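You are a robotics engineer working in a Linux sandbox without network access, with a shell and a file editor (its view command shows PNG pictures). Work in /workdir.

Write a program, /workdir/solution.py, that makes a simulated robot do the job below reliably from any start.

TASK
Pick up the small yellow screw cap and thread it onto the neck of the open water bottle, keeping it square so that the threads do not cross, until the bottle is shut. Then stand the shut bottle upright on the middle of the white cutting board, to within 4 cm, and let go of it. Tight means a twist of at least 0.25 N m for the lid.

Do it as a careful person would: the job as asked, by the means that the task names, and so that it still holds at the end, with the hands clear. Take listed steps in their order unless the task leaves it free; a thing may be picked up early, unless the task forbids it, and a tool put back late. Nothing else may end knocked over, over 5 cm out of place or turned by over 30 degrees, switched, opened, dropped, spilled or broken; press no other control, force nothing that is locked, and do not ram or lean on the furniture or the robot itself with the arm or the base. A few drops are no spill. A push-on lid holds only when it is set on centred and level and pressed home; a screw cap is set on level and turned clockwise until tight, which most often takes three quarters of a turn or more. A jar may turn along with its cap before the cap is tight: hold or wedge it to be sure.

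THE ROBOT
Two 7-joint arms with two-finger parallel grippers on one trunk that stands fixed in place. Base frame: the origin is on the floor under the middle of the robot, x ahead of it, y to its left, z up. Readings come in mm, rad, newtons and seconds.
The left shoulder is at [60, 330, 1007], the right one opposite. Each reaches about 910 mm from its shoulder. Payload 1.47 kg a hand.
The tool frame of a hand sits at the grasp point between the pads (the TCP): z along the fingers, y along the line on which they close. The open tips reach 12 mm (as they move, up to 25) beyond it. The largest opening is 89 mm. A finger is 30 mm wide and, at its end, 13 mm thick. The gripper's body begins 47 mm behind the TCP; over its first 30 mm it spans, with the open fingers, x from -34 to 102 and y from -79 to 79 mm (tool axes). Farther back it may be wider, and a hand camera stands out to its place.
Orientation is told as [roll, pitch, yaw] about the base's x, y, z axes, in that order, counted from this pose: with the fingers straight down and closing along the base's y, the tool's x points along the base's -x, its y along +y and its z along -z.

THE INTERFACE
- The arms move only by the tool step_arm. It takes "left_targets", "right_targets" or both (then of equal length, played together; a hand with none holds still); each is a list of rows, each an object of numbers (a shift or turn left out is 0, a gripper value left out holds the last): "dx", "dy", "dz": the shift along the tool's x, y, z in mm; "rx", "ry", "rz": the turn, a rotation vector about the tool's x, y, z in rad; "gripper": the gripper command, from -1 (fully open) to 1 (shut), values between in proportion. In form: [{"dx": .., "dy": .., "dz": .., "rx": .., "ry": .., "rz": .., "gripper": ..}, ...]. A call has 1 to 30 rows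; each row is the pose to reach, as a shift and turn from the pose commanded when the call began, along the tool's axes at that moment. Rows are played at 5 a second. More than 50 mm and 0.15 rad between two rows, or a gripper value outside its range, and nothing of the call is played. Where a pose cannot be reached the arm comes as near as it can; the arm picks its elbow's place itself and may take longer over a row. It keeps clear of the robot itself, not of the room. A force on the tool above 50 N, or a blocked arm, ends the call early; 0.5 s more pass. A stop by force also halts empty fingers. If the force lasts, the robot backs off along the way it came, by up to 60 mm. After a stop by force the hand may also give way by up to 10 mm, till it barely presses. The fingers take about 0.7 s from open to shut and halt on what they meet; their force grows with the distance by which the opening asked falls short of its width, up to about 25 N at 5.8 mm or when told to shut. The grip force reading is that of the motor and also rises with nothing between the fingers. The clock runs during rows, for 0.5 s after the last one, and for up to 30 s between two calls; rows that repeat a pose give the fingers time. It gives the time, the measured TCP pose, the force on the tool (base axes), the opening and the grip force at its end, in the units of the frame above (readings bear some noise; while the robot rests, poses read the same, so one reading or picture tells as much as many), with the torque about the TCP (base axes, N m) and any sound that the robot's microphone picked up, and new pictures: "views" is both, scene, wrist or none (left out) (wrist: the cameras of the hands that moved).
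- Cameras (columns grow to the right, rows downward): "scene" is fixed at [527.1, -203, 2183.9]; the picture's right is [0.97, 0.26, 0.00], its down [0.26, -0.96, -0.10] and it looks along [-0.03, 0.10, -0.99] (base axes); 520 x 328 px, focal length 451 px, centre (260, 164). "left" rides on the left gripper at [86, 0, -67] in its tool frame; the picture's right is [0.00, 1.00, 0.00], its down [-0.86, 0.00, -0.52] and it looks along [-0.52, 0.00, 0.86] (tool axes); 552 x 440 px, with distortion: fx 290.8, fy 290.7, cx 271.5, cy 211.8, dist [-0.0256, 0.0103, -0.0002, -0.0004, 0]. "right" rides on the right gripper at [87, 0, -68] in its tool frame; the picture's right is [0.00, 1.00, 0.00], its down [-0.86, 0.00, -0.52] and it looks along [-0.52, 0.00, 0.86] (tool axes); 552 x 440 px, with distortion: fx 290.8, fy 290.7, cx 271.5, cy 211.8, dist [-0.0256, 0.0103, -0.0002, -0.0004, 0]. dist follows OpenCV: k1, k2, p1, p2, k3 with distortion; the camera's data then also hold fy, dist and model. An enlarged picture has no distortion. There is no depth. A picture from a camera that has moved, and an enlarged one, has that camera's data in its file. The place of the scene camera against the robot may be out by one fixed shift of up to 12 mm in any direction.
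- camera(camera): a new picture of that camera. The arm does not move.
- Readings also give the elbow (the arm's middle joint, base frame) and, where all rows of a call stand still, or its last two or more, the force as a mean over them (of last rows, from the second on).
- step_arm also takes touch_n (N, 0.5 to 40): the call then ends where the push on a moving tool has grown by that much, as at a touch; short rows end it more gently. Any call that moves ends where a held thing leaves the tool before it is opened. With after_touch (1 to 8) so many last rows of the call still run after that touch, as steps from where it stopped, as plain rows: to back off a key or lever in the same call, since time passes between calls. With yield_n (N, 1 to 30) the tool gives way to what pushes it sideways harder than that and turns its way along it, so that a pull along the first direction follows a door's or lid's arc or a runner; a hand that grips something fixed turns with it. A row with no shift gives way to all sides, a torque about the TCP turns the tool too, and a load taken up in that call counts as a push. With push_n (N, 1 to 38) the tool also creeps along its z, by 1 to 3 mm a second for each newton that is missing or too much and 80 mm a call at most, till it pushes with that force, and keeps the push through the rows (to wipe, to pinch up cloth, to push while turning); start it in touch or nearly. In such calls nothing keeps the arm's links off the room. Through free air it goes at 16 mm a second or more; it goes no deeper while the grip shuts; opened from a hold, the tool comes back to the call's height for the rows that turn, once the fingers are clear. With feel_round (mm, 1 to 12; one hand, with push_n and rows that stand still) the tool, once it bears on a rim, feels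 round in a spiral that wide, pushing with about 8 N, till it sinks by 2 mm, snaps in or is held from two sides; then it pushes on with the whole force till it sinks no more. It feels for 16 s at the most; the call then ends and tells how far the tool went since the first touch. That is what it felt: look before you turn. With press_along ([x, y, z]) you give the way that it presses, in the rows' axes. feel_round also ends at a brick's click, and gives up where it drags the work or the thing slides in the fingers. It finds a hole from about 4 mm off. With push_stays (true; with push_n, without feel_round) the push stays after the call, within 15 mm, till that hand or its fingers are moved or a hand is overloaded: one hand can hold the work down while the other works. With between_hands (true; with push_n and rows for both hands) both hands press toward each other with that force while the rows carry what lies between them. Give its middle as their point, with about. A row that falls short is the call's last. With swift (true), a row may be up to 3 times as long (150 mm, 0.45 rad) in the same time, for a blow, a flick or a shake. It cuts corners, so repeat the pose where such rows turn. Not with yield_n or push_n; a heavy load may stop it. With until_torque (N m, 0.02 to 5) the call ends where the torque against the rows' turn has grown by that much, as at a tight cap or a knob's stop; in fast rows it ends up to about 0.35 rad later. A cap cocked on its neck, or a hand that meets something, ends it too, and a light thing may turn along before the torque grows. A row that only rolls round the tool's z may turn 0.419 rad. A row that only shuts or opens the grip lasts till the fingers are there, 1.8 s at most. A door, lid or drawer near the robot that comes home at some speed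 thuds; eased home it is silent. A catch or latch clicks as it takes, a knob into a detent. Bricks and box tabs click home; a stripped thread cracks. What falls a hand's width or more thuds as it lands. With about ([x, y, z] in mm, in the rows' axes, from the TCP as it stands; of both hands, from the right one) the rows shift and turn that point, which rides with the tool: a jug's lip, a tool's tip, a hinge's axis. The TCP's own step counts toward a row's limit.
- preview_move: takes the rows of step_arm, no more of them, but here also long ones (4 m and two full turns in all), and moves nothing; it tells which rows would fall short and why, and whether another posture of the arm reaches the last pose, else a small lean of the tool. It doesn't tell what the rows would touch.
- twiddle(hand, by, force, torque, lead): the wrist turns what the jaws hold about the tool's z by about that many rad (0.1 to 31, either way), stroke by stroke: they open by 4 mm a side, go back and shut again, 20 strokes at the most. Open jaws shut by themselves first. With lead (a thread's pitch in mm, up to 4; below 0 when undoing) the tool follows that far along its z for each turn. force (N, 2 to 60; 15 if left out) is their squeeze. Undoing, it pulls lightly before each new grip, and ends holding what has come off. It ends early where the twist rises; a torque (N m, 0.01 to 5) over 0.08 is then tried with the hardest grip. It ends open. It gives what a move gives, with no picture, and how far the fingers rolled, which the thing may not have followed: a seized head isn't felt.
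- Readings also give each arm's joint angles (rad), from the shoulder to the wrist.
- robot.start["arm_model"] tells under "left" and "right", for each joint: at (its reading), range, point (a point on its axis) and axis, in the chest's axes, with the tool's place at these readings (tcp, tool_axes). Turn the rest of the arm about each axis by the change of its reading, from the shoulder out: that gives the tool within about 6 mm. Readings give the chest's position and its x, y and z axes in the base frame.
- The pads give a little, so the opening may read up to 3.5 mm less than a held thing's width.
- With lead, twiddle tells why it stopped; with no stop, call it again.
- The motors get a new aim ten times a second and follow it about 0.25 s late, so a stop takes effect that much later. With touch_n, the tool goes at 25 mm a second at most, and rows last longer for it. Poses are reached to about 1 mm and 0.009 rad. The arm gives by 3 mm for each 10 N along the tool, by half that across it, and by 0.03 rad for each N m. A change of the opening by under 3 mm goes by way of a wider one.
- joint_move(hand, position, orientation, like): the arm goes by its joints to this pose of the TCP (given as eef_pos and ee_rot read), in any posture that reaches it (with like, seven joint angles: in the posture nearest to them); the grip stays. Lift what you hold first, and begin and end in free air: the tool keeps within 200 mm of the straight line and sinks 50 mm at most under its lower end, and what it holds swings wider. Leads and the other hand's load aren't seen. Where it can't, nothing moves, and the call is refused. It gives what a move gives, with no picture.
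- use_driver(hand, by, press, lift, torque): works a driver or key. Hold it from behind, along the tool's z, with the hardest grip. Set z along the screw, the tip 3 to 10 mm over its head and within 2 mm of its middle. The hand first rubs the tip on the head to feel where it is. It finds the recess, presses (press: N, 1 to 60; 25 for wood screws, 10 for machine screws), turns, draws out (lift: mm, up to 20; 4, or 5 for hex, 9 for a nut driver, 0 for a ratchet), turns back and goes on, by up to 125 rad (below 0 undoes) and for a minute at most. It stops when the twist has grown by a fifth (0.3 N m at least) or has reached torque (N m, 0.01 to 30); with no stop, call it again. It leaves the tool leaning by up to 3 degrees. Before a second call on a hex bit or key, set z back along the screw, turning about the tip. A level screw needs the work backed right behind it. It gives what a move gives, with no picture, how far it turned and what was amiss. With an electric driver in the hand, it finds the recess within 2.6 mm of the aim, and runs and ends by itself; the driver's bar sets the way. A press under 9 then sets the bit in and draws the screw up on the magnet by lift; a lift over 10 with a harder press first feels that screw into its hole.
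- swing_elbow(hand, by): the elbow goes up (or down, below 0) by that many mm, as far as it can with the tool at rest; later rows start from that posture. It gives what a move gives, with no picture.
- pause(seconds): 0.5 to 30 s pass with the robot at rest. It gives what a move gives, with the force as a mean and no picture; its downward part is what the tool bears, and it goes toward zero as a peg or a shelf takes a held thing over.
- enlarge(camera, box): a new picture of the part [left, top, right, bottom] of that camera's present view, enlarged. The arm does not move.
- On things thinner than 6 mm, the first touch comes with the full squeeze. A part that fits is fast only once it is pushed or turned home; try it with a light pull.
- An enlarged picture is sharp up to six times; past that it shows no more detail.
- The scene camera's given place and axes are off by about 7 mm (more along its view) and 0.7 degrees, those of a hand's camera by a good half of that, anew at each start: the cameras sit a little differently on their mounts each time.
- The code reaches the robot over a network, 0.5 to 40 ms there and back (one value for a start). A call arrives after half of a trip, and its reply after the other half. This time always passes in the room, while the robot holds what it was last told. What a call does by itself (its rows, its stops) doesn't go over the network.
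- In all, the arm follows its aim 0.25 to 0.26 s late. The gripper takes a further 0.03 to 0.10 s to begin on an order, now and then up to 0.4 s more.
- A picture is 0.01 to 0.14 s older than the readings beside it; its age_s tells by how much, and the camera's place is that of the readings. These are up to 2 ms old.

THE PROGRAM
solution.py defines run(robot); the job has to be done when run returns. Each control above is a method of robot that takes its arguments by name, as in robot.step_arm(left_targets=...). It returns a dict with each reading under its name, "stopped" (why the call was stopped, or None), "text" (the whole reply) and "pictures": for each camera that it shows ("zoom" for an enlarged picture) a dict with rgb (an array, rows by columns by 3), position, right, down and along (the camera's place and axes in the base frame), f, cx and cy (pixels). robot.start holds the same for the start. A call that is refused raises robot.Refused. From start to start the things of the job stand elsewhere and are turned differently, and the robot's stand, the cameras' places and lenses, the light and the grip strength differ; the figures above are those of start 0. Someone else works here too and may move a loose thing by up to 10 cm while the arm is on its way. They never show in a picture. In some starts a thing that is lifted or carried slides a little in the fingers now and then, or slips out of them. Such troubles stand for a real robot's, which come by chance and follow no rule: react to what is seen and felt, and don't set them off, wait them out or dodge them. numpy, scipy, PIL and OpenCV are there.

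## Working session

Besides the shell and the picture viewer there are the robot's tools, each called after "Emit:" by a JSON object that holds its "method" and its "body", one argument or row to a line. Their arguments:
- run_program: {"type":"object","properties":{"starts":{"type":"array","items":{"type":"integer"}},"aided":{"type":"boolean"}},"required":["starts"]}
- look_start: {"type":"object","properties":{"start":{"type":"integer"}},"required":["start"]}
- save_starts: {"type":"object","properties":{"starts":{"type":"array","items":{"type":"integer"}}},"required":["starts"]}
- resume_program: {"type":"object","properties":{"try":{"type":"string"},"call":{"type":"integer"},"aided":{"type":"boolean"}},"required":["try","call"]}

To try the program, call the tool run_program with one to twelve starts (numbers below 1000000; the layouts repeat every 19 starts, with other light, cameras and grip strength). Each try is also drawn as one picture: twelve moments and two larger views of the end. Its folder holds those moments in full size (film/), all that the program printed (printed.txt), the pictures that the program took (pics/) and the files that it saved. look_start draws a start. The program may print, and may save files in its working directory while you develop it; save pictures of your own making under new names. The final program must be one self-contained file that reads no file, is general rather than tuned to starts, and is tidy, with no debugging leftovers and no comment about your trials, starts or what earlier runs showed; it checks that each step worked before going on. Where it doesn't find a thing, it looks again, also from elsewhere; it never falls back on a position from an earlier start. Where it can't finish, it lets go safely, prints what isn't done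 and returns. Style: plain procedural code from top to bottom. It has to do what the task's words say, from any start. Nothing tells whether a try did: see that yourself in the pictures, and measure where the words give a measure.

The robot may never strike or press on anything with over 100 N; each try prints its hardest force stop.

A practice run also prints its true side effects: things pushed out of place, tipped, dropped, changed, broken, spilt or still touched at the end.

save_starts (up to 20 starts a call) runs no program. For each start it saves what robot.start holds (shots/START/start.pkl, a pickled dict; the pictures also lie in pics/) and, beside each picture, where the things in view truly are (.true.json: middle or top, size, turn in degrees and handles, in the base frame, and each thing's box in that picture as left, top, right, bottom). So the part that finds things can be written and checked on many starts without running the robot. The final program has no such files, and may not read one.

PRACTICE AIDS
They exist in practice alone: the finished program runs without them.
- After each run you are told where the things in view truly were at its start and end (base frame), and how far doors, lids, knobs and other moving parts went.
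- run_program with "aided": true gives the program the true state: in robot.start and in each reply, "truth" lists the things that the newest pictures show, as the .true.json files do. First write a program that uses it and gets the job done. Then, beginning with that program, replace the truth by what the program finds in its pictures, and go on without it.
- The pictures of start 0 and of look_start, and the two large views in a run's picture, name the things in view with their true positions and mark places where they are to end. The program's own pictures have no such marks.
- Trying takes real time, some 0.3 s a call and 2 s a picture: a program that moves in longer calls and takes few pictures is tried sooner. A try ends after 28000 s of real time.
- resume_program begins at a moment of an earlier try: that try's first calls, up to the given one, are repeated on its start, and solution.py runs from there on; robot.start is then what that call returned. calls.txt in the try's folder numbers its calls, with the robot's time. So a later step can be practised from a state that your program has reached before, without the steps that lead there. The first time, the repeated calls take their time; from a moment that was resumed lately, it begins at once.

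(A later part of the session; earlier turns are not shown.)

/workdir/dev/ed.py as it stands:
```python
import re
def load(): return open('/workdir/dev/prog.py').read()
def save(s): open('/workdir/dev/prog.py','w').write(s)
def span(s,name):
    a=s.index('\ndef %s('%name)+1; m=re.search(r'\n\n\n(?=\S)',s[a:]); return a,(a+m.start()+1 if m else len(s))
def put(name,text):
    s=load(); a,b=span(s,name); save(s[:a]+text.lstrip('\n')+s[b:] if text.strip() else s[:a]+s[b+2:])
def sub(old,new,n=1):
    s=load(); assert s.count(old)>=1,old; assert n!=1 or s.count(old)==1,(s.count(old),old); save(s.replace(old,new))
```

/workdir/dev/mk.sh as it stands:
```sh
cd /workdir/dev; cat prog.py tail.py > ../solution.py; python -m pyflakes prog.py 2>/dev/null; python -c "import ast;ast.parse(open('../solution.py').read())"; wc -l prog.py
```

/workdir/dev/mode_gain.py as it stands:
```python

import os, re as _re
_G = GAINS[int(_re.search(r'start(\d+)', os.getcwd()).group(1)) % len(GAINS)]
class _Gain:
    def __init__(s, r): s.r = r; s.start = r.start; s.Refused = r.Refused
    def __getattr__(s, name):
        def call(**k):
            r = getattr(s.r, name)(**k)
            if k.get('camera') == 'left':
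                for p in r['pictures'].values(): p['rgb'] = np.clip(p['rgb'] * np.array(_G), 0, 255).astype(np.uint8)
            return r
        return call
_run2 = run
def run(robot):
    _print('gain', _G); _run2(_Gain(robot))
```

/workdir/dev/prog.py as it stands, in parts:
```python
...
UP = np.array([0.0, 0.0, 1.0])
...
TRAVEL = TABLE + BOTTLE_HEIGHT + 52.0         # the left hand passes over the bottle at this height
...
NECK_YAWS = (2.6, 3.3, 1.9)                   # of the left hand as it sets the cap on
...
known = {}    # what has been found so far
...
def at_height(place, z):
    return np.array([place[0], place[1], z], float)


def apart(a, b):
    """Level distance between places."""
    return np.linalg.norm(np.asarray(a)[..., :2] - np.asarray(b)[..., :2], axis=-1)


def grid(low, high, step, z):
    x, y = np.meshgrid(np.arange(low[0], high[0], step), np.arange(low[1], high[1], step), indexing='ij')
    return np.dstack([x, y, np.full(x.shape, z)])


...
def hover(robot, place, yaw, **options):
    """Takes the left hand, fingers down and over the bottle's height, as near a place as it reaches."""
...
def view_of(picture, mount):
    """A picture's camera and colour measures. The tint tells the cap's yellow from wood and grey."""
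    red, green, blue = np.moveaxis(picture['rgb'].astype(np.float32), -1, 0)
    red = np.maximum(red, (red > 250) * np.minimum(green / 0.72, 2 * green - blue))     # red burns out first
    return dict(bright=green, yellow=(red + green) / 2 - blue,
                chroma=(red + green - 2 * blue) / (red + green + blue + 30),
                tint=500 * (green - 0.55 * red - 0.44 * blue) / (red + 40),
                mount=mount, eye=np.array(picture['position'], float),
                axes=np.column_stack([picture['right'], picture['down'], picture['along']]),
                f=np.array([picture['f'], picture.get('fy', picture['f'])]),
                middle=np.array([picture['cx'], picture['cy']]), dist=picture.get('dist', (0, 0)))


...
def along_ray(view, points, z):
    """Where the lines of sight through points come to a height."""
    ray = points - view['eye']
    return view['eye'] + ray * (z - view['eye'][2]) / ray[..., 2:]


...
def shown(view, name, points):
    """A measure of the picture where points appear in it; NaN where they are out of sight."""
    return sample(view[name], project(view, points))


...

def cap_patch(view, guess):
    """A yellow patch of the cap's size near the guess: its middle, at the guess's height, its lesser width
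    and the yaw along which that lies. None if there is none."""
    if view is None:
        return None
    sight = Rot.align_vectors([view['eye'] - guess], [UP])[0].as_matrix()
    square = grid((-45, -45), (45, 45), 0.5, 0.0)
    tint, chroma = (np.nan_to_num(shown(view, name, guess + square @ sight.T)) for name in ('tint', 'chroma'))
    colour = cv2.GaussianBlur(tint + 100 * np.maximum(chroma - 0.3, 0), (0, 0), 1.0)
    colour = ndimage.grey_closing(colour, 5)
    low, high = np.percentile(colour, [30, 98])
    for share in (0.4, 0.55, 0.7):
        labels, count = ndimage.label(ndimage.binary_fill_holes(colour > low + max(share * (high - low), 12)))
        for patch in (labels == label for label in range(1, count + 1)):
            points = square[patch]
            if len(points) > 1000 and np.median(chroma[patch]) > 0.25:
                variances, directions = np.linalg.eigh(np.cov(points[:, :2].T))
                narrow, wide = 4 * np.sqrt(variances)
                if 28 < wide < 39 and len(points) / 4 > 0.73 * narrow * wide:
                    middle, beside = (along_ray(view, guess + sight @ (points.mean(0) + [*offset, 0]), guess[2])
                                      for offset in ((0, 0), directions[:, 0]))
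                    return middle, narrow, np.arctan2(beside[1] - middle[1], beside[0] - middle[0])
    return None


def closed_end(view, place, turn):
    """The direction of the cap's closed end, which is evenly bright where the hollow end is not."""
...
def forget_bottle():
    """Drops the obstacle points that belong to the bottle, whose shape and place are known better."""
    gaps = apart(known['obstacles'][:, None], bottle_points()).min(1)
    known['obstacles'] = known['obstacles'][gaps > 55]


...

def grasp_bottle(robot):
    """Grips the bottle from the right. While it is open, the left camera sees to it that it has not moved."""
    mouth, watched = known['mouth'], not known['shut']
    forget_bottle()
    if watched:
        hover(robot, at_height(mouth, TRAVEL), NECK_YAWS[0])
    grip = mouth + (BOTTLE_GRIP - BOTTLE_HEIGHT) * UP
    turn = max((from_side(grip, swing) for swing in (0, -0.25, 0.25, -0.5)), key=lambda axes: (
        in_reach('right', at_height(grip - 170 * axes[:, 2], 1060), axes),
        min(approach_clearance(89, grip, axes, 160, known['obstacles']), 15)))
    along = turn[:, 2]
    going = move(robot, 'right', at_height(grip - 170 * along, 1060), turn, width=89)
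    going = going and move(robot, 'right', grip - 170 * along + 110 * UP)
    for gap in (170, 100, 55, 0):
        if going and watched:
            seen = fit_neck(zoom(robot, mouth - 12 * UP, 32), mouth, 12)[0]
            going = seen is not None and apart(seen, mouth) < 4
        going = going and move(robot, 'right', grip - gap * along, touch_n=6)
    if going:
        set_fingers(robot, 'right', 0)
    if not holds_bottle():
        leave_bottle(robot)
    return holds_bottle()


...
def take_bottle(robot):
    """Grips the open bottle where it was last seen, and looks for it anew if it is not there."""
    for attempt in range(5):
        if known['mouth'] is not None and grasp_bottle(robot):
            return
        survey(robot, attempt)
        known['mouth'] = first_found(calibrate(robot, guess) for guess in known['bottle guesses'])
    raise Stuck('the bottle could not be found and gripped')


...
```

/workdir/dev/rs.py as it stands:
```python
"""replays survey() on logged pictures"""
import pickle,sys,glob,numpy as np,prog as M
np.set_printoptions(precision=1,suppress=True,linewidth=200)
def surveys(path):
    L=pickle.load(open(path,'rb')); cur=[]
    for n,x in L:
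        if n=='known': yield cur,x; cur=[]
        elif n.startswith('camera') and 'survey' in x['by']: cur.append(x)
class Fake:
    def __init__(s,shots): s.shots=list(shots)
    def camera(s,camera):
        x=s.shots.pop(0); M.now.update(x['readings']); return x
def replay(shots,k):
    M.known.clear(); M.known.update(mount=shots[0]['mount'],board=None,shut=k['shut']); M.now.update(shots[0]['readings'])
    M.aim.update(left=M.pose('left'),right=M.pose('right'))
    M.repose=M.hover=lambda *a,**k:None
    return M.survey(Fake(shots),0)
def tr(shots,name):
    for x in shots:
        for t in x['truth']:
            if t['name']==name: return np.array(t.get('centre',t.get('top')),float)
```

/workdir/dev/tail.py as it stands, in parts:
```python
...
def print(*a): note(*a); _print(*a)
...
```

```bash
cd /workdir/dev; cp prog.py prog_old.py; cat > x.py <<'EOF'
from ed import *
put('cap_patch','''
def cap_patch(view, guess):
    """A yellow patch of the cap's size near the guess: its middle, at the guess's height, its lesser width
    and the yaw along which that lies. None if there is none. Where a gleam bleaches it, its brightness serves."""
    if view is None:
        return None
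    sight = Rot.align_vectors([view['eye'] - guess], [UP])[0].as_matrix()
    square = grid((-45, -45), (45, 45), 0.5, 0.0)
    tint, chroma, bright = (np.nan_to_num(shown(view, name, guess + square @ sight.T))
                            for name in ('tint', 'chroma', 'bright'))
    colour = tint + 100 * np.maximum(chroma - 0.3, 0)
    for image, share in ((colour, 0.4), (colour, 0.55), (colour, 0.7), (bright, 0.4)):
        image = ndimage.grey_closing(cv2.GaussianBlur(image, (0, 0), 1.0), 5)
        low, high = np.percentile(image, [30, 98])
        labels, count = ndimage.label(ndimage.binary_fill_holes(image > low + max(share * (high - low), 12)))
        for patch in (labels == label for label in range(1, count + 1)):
            points = square[patch]
            if len(points) > 1000 and np.percentile(chroma[patch], 90) > 0.4:
                variances, directions = np.linalg.eigh(np.cov(points[:, :2].T))
                narrow, wide = 4 * np.sqrt(variances)
                if 28 < wide < 39 and len(points) / 4 > 0.73 * narrow * wide:
                    middle, beside = (along_ray(view, guess + sight @ (points.mean(0) + [*offset, 0]), guess[2])
                                      for offset in ((0, 0), directions[:, 0]))
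                    return middle, narrow, np.arctan2(beside[1] - middle[1], beside[0] - middle[0])
    return None
''')
EOF
python x.py; cat > z2.py <<'EOF'
from rs import *
import prog_v28 as O
import warnings; warnings.simplefilter('ignore')
from multiprocessing import Pool
def one(p):
    try: L=pickle.load(open(p,'rb'))
    except Exception: return []
    out=[]
    try: lev=next(np.percentile(x['pictures']['left']['rgb'][...,1],20) for n,x in L if n.startswith('camera') and 'left' in x['pictures'])
    except StopIteration: return []
    for n,x in L:
        if not n.startswith('enlarge') or not any(b in x.get('by',()) for b in ('examine_cap','pick_cap')): continue
        pic=x['pictures']['zoom']; v=M.view_of(pic,x['mount']); h,w=v['bright'].shape
        ray=v['axes']@np.r_[(np.array([w/2,h/2])-v['middle'])/v['f'],1]
        lid=next((np.array(t.get('centre',t.get('top')),float) for t in x['truth'] if t['name']=='lid'),None)
        z=lid[2] if lid is not None and lid[2]<790 else 754.
        guess=M.along_ray(v,v['eye']+ray,z); there=lid is not None and np.linalg.norm(guess-lid)<28
        for level in (0,60,80):
            q=dict(pic,rgb=np.clip(pic['rgb']*(level/lev if level else 1),0,255).astype(np.uint8))
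            for name,P in (('old',O),('new',M)):
                r=P.cap_patch(P.view_of(q,x['mount']),guess)
                e=np.nan if r is None else 99 if lid is None else M.apart(r[0],lid)
                out.append((level,name,there,e,p.split('/')[2],n))
    return out
if __name__=='__main__':
    P=[p for p in sorted(glob.glob('../runs/*/log.pkl')) if 24<=int(p.split('/')[2][:3])<=37]
    with Pool(2) as pool: R=sum(pool.map(one,P),[])
    np.set_printoptions(precision=2)
    for key in sorted({r[:3] for r in R}):
        A=np.array([r[3] for r in R if r[:3]==key]); print(key,len(A),'none',np.isnan(A).sum(),'wrong',(A>5).sum(),'err',np.nanpercentile(np.where(A<5,A,np.nan),[50,90,100]))
    print([(r[0],r[4],r[5],round(r[3])) for r in R if r[1]=='new' and r[3]>5])
    print([(r[0],r[4],r[5]) for r in R if r[1]=='new' and r[2] and np.isnan(r[3])][:40])
EOF
time python z2.py
```

```text
(0, 'new', np.False_) 137 none 133 wrong 1 err [1.34 1.38 1.4 ]
(0, 'new', np.True_) 568 none 31 wrong 3 err [1.02 1.94 4.87]
(0, 'old', np.False_) 137 none 132 wrong 2 err [1.34 1.38 1.4 ]
(0, 'old', np.True_) 568 none 27 wrong 1 err [1.   1.86 4.87]
(60, 'new', np.False_) 137 none 132 wrong 2 err [0.66 1.13 1.25]
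(60, 'new', np.True_) 568 none 32 wrong 21 err [1.07 2.36 4.98]
(60, 'old', np.False_) 137 none 131 wrong 3 err [1.34 1.37 1.37]
(60, 'old', np.True_) 568 none 78 wrong 2 err [1.02 2.02 4.75]
(80, 'new', np.False_) 137 none 133 wrong 1 err [0.67 0.95 1.02]
(80, 'new', np.True_) 568 none 30 wrong 40 err [1.   2.19 4.93]
(80, 'old', np.False_) 137 none 134 wrong 1 err [1.18 1.31 1.35]
(80, 'old', np.True_) 568 none 186 wrong 8 err [1.09 2.14 4.58]
[(80, '024_start100', 'enlarge60', 6), (80, '024_start100', 'enlarge65', 6), (80, '024_start100', 'enlarge98', 6), (0, '024_start100', 'enlarge152', 5), (60, '024_start100', 'enlarge152', 6), (80, '024_start100', 'enlarge152', 6), (80, '024_start101', 'enlarge59', 8), (60, '024_start101', 'enlarge64', 6), (80, '024_start101', 'enlarge64', 7), (60, '024_start101', 'enlarge97', 8), (80, '024_start101', 'enlarge97', 8), (80, '024_start101', 'enlarge102', 6), (80, '024_start102', 'enlarge52', 7), (80, '024_start102', 'enlarge57', 6), (60, '024_start102', 'enlarge92', 7), (80, '024_start102', 'enlarge92', 7), (80, '024_start102', 'enlarge97', 6), (80, '024_start104', 'enlarge53', 6), (80, '024_start104', 'enlarge143', 6), (80, '024_start104', 'enlarge222', 7), (60, '024_start105', 'enlarge108', 5), (60, '024_start105', 'enlarge178', 44), (80, '024_start105', 'enlarge178', 44), (60, '025_start112', 'enlarge116', 6), (80, '025_start112', 'enlarge116', 6), (80, '025_start112', 'enlarge180', 7), (80, '025_start113', 'enlarge124', 7), (60, '025_start114', 'enlarge120', 99), (60, '025_start115', 'enlarge88', 6), (80, '025_start115', 'enlarge88', 7), (80, '025_start115', 'enlarge93', 5), (60, '025_start115', 'enlarge201', 6), (80, '025_start115', 'enlarge201', 7), (80, '025_start115', 'enlarge206', 5), (0, '025_start116', 'enlarge138', 9), (60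, '025_start116', 'enlarge138', 9), (80, '025_start116', 'enlarge138', 9), (60, '025_start117', 'enlarge216', 5), (80, '025_start117', 'enlarge216', 6), (0, '026_start116', 'enlarge92', 7), (60, '026_start116', 'enlarge92', 7), (80, '026_start116', 'enlarge92', 7), (60, '026_start117', 'enlarge99', 7), (80, '026_start117', 'enlarge99', 7), (80, '026_start118', 'enlarge113', 6), (60, '026_start118', 'enlarge161', 8), (80, '026_start118', 'enlarge161', 9), (80, '026_start120', 'enlarge255', 6), (60, '026_start122', 'enlarge154', 7), (80, '026_start122', 'enlarge154', 7), (60, '026_start124', 'enlarge91', 7), (80, '026_start124', 'enlarge91', 7), (60, '026_start124', 'enlarge155', 7), (80, '026_start124', 'enlarge155', 8), (0, '026_start125', 'enlarge125', 6), (60, '026_start125', 'enlarge125', 7), (80, '026_start125', 'enlarge125', 7), (60, '030_start135', 'enlarge47', 6), (80, '030_start135', 'enlarge47', 8), (80, '030_start137', 'enlarge48', 6), (80, '032_start145', 'enlarge49', 6), (60, '033_start156', 'enlarge72', 6), (80, '033_start156', 'enlarge72', 8), (60, '035_start156', 'enlarge49', 6), (80, '035_start156', 'enlarge49', 8), (60, '035_start165', 'enlarge48', 5), (80, '035_start167', 'enlarge46', 6), (80, '037_start176', 'enlarge47', 5)]
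[(0, '024_start101', 'enlarge97'), (0, '024_start102', 'enlarge92'), (0, '024_start105', 'enlarge125'), (60, '024_start105', 'enlarge125'), (80, '024_start105', 'enlarge125'), (0, '024_start105', 'enlarge178'), (60, '025_start106', 'enlarge93'), (60, '025_start106', 'enlarge174'), (0, '025_start111', 'enlarge67'), (60, '025_start111', 'enlarge67'), (80, '025_start111', 'enlarge67'), (0, '025_start111', 'enlarge89'), (60, '025_start111', 'enlarge89'), (80, '025_start111', 'enlarge89'), (0, '025_start111', 'enlarge107'), (60, '025_start111', 'enlarge107'), (80, '025_start111', 'enlarge107'), (0, '025_start111', 'enlarge127'), (60, '025_start111', 'enlarge127'), (80, '025_start111', 'enlarge127'), (60, '025_start112', 'enlarge114'), (0, '025_start112', 'enlarge116'), (0, '025_start116', 'enlarge68'), (60, '025_start116', 'enlarge68'), (80, '025_start116', 'enlarge68'), (0, '025_start116', 'enlarge89'), (60, '025_start116', 'enlarge89'), (80, '025_start116', 'enlarge89'), (0, '025_start116', 'enlarge109'), (60, '025_start116', 'enlarge109'), (80, '025_start116', 'enlarge109'), (0, '025_start116', 'enlarge132'), (60, '025_start116', 'enlarge132'), (80, '025_start116', 'enlarge132'), (0, '025_start116', 'enlarge140'), (60, '025_start116', 'enlarge140'), (80, '025_start116', 'enlarge140'), (0, '025_start117', 'enlarge69'), (60, '025_start117', 'enlarge69'), (80, '025_start117', 'enlarge69')]
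real	1m43.446s
user	3m9.759s
sys	0m8.502s
```

```bash
cd /workdir/dev; cat > e6.py <<'EOF'
from rs import *
from PIL import Image
import cv2
C=[(0,'024_start101','enlarge97'),(0,'024_start102','enlarge92'),(0,'025_start112','enlarge116'),(0,'025_start116','enlarge138'),(0,'026_start125','enlarge125'),(0,'025_start111','enlarge67'),(60,'033_start156','enlarge72'),(80,'030_start135','enlarge47'),(80,'024_start100','enlarge60'),(60,'024_start105','enlarge178'),(60,'025_start114','enlarge120'),(0,'024_start105','enlarge125')]
T=[]
for level,r,n in C:
    L=pickle.load(open('../runs/%s/log.pkl'%r,'rb')); x=dict((a,b) for a,b in L if a==n)[n]
    lev=next(np.percentile(x['pictures']['left']['rgb'][...,1],20) for n,x in L if n.startswith('camera') and 'left' in x['pictures'])
    pic=x['pictures']['zoom']; pic=dict(pic,rgb=np.clip(pic['rgb']*(level/lev if level else 1),0,255).astype(np.uint8)); v=M.view_of(pic,x['mount'])
    col=v['tint']+100*np.maximum(v['chroma']-0.3,0)
    T.append(np.hstack([cv2.resize(im.astype(np.uint8),(250,250)) for im in (pic['rgb'],np.dstack([np.clip(col*1.5+30,0,255)]*3))]))
Image.fromarray(np.vstack([np.hstack(T[i:i+3]) for i in range(0,12,3)])).save('e2.png')
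EOF
python e6.py
```

```text
(no output)
```

View /workdir/dev/e2.png

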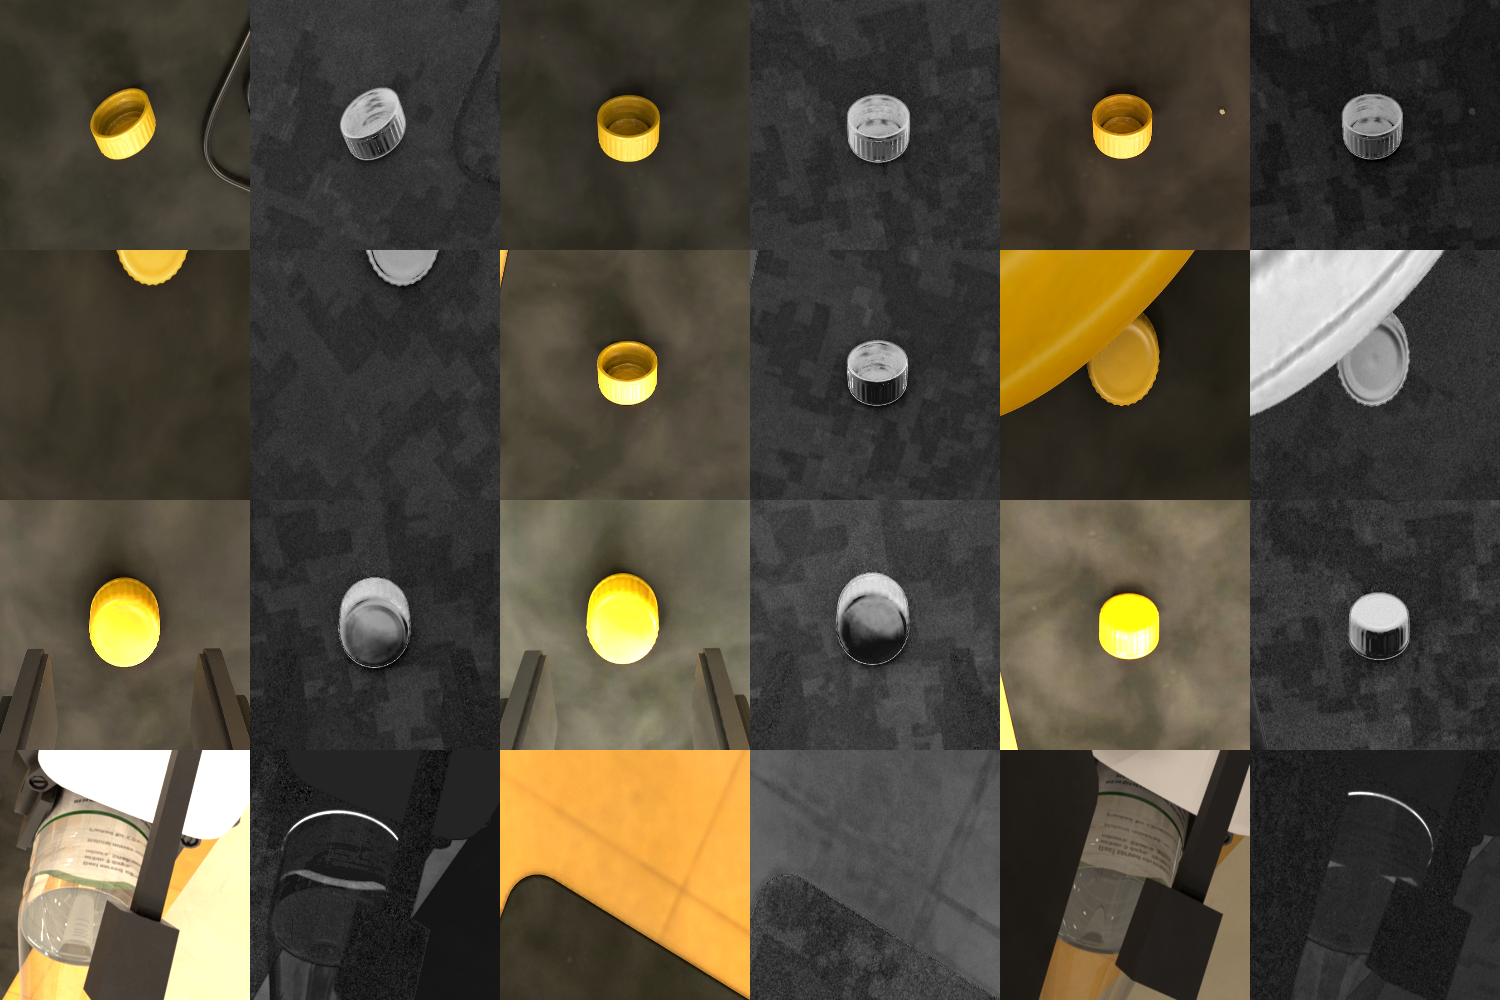

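```bash
cd /workdir/dev; cat > x.py <<'EOF'
from ed import *
put('cap_patch','''
def cap_patch(view, guess):
    """A yellow patch of the cap's size near the guess: its middle, at the guess's height, its lesser width
    and the yaw along which that lies. None if there is none."""
    if view is None:
        return None
    sight = Rot.align_vectors([view['eye'] - guess], [UP])[0].as_matrix()
    square = grid((-45, -45), (45, 45), 0.5, 0.0)
    tint, chroma, bright = (np.nan_to_num(shown(view, name, guess + square @ sight.T))
                            for name in ('tint', 'chroma', 'bright'))
    colour = cv2.GaussianBlur(tint + 100 * np.maximum(chroma - 0.3, 0), (0, 0), 1.0)
    colour = ndimage.grey_closing(colour, 5)
    low, high = np.percentile(colour, [30, 98])
    gleam = bright > (np.median(bright) + 255) / 2            # may bleach a part of the cap
    for share, bleached in ((0.4, gleam), (0.4, False), (0.55, False), (0.7, False)):
        yellow = colour > low + max(share * (high - low), 12)
        labels, count = ndimage.label(ndimage.binary_fill_holes(yellow | bleached))
        for patch in (labels == label for label in range(1, count + 1)):
            points = square[patch]
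            if len(points) > 1000 and np.mean((chroma[patch] > 0.25) & (colour[patch] > 45)) > 0.1:
                variances, directions = np.linalg.eigh(np.cov(points[:, :2].T))
                narrow, wide = 4 * np.sqrt(variances)
                if 28 < wide < 39 and len(points) / 4 > 0.73 * narrow * wide:
                    middle, beside = (along_ray(view, guess + sight @ (points.mean(0) + [*offset, 0]), guess[2])
                                      for offset in ((0, 0), directions[:, 0]))
                    return middle, narrow, np.arctan2(beside[1] - middle[1], beside[0] - middle[0])
    return None
''')
EOF
python x.py; sed -i 's/^    print(\[(r\[0\],r\[4\],r\[5\]) for.*/    old={(r[0],r[4],r[5]):r[3] for r in R if r[1]=="old"}; print("lost",[(r[0],r[4],r[5]) for r in R if r[1]=="new" and np.isnan(r[3]) and old[(r[0],r[4],r[5])]<5])/' z2.py; time python z2.py
```

```text
(0, 'new', np.False_) 137 none 133 wrong 1 err [1.34 1.38 1.4 ]
(0, 'new', np.True_) 568 none 25 wrong 1 err [1.04 1.93 4.94]
(0, 'old', np.False_) 137 none 132 wrong 2 err [1.34 1.38 1.4 ]
(0, 'old', np.True_) 568 none 27 wrong 1 err [1.   1.86 4.87]
(60, 'new', np.False_) 137 none 132 wrong 2 err [1.19 1.26 1.28]
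(60, 'new', np.True_) 568 none 30 wrong 0 err [1.11 1.97 4.79]
(60, 'old', np.False_) 137 none 131 wrong 3 err [1.34 1.37 1.37]
(60, 'old', np.True_) 568 none 78 wrong 2 err [1.02 2.02 4.75]
(80, 'new', np.False_) 137 none 134 wrong 0 err [1.18 1.24 1.26]
(80, 'new', np.True_) 568 none 32 wrong 0 err [1.14 2.03 4.39]
(80, 'old', np.False_) 137 none 134 wrong 1 err [1.18 1.31 1.35]
(80, 'old', np.True_) 568 none 186 wrong 8 err [1.09 2.14 4.58]
[(0, '025_start110', 'enlarge113', 60), (60, '025_start110', 'enlarge139', 85), (0, '025_start116', 'enlarge138', 9), (60, '025_start116', 'enlarge138', 9)]
lost [(80, '026_start111', 'enlarge69'), (80, '026_start111', 'enlarge71'), (60, '026_start120', 'enlarge68'), (80, '026_start120', 'enlarge68'), (60, '026_start120', 'enlarge70'), (80, '026_start120', 'enlarge70'), (60, '026_start120', 'enlarge129'), (60, '026_start120', 'enlarge156'), (60, '026_start120', 'enlarge163')]
real	1m45.163s
user	3m11.440s
sys	0m8.922s
```

```bash
cd /workdir/dev; cat g3.py; sed -i "s/^C=.*/C=[(0,'025_start110','enlarge113'),(60,'025_start110','enlarge139'),(60,'026_start120','enlarge68')]/; s/range(0,12,3)/range(0,3,3)/" e6.py; python e6.py
```

```text
from rs import *
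for p,i in (('030_start138',0),('037_start190',0),('026_start125',2),('033_start150',2),('033_start153',0),('037_start173',2),('037_start173',3)):
    shots,k=next(surveys('../runs/%s/log.pkl'%p)); x=shots[i]; h=list(x['pictures'])[0]; M.known.update(mount=np.zeros(6)); v=M.look(Fake([x]),h); rgb=x['pictures'][h]['rgb'].astype(float)
    col=lambda P:np.nanmedian([M.sample(rgb[...,c],M.project(v,P.reshape(-1,3))) for c in range(3)],1)
    G=M.TABLE_GRID
    print(p,h,'mat',col(G[(k['ground']==742)&(k['room']>25)]),'board',col(G[k['ground']>750]),'cap',col(tr(shots,'lid')+[0,0,6]),'pct',np.percentile(rgb[...,1],[10,20,25,30]))
```

View /workdir/dev/e2.png

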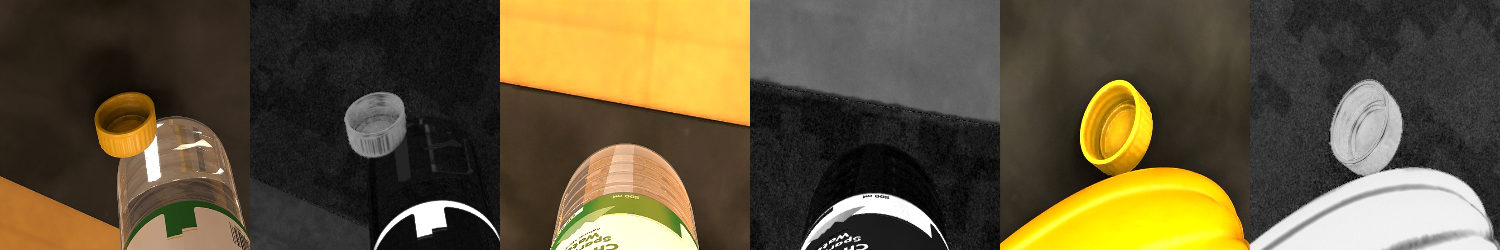

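```bash
cd /workdir/dev; cat > x.py <<'EOF'
from ed import *
sub("tint=500 * (green - 0.55 * red - 0.44 * blue) / (red + 40),","tint=500 * (green - 0.55 * red - 0.44 * blue) / (red + 40) * (red > green),")
sub("The tint tells the cap's yellow from wood and grey.","The tint tells the cap's yellow from wood, grey and green.")
EOF
python x.py; python z2.py; python g2.py "[(1,1),(1.9,1)]"
```

```text
(0, 'new', np.False_) 137 none 133 wrong 1 err [1.34 1.38 1.4 ]
(0, 'new', np.True_) 568 none 25 wrong 0 err [1.04 1.93 4.94]
(0, 'old', np.False_) 137 none 132 wrong 2 err [1.34 1.38 1.4 ]
(0, 'old', np.True_) 568 none 27 wrong 1 err [1.   1.86 4.87]
(60, 'new', np.False_) 137 none 133 wrong 1 err [1.19 1.26 1.28]
(60, 'new', np.True_) 568 none 30 wrong 0 err [1.1  1.97 4.8 ]
(60, 'old', np.False_) 137 none 131 wrong 3 err [1.34 1.37 1.37]
(60, 'old', np.True_) 568 none 78 wrong 2 err [1.02 2.02 4.75]
(80, 'new', np.False_) 137 none 134 wrong 0 err [1.18 1.24 1.26]
(80, 'new', np.True_) 568 none 31 wrong 0 err [1.14 2.03 4.39]
(80, 'old', np.False_) 137 none 134 wrong 1 err [1.18 1.31 1.35]
(80, 'old', np.True_) 568 none 186 wrong 8 err [1.09 2.14 4.58]
[(0, '025_start116', 'enlarge138', 9), (60, '025_start116', 'enlarge138', 9)]
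lost [(80, '026_start111', 'enlarge71'), (60, '026_start120', 'enlarge68'), (80, '026_start120', 'enlarge68'), (60, '026_start120', 'enlarge70'), (80, '026_start120', 'enlarge70'), (60, '026_start120', 'enlarge129'), (60, '026_start120', 'enlarge156'), (60, '026_start120', 'enlarge163')]
1 1 bottle [26] cap [24  2] board 9.0 obst [0.9 1.  1. ] room [1.  1.  1.3] ground% [0.  0.3]
1.9 1 bottle [23] cap [18  4  0  0  0  0  0  0  0  1] board 9.0 obst [0.7 0.9 1. ] room [1.  1.  1.3] ground% [0.2 0.6]
```

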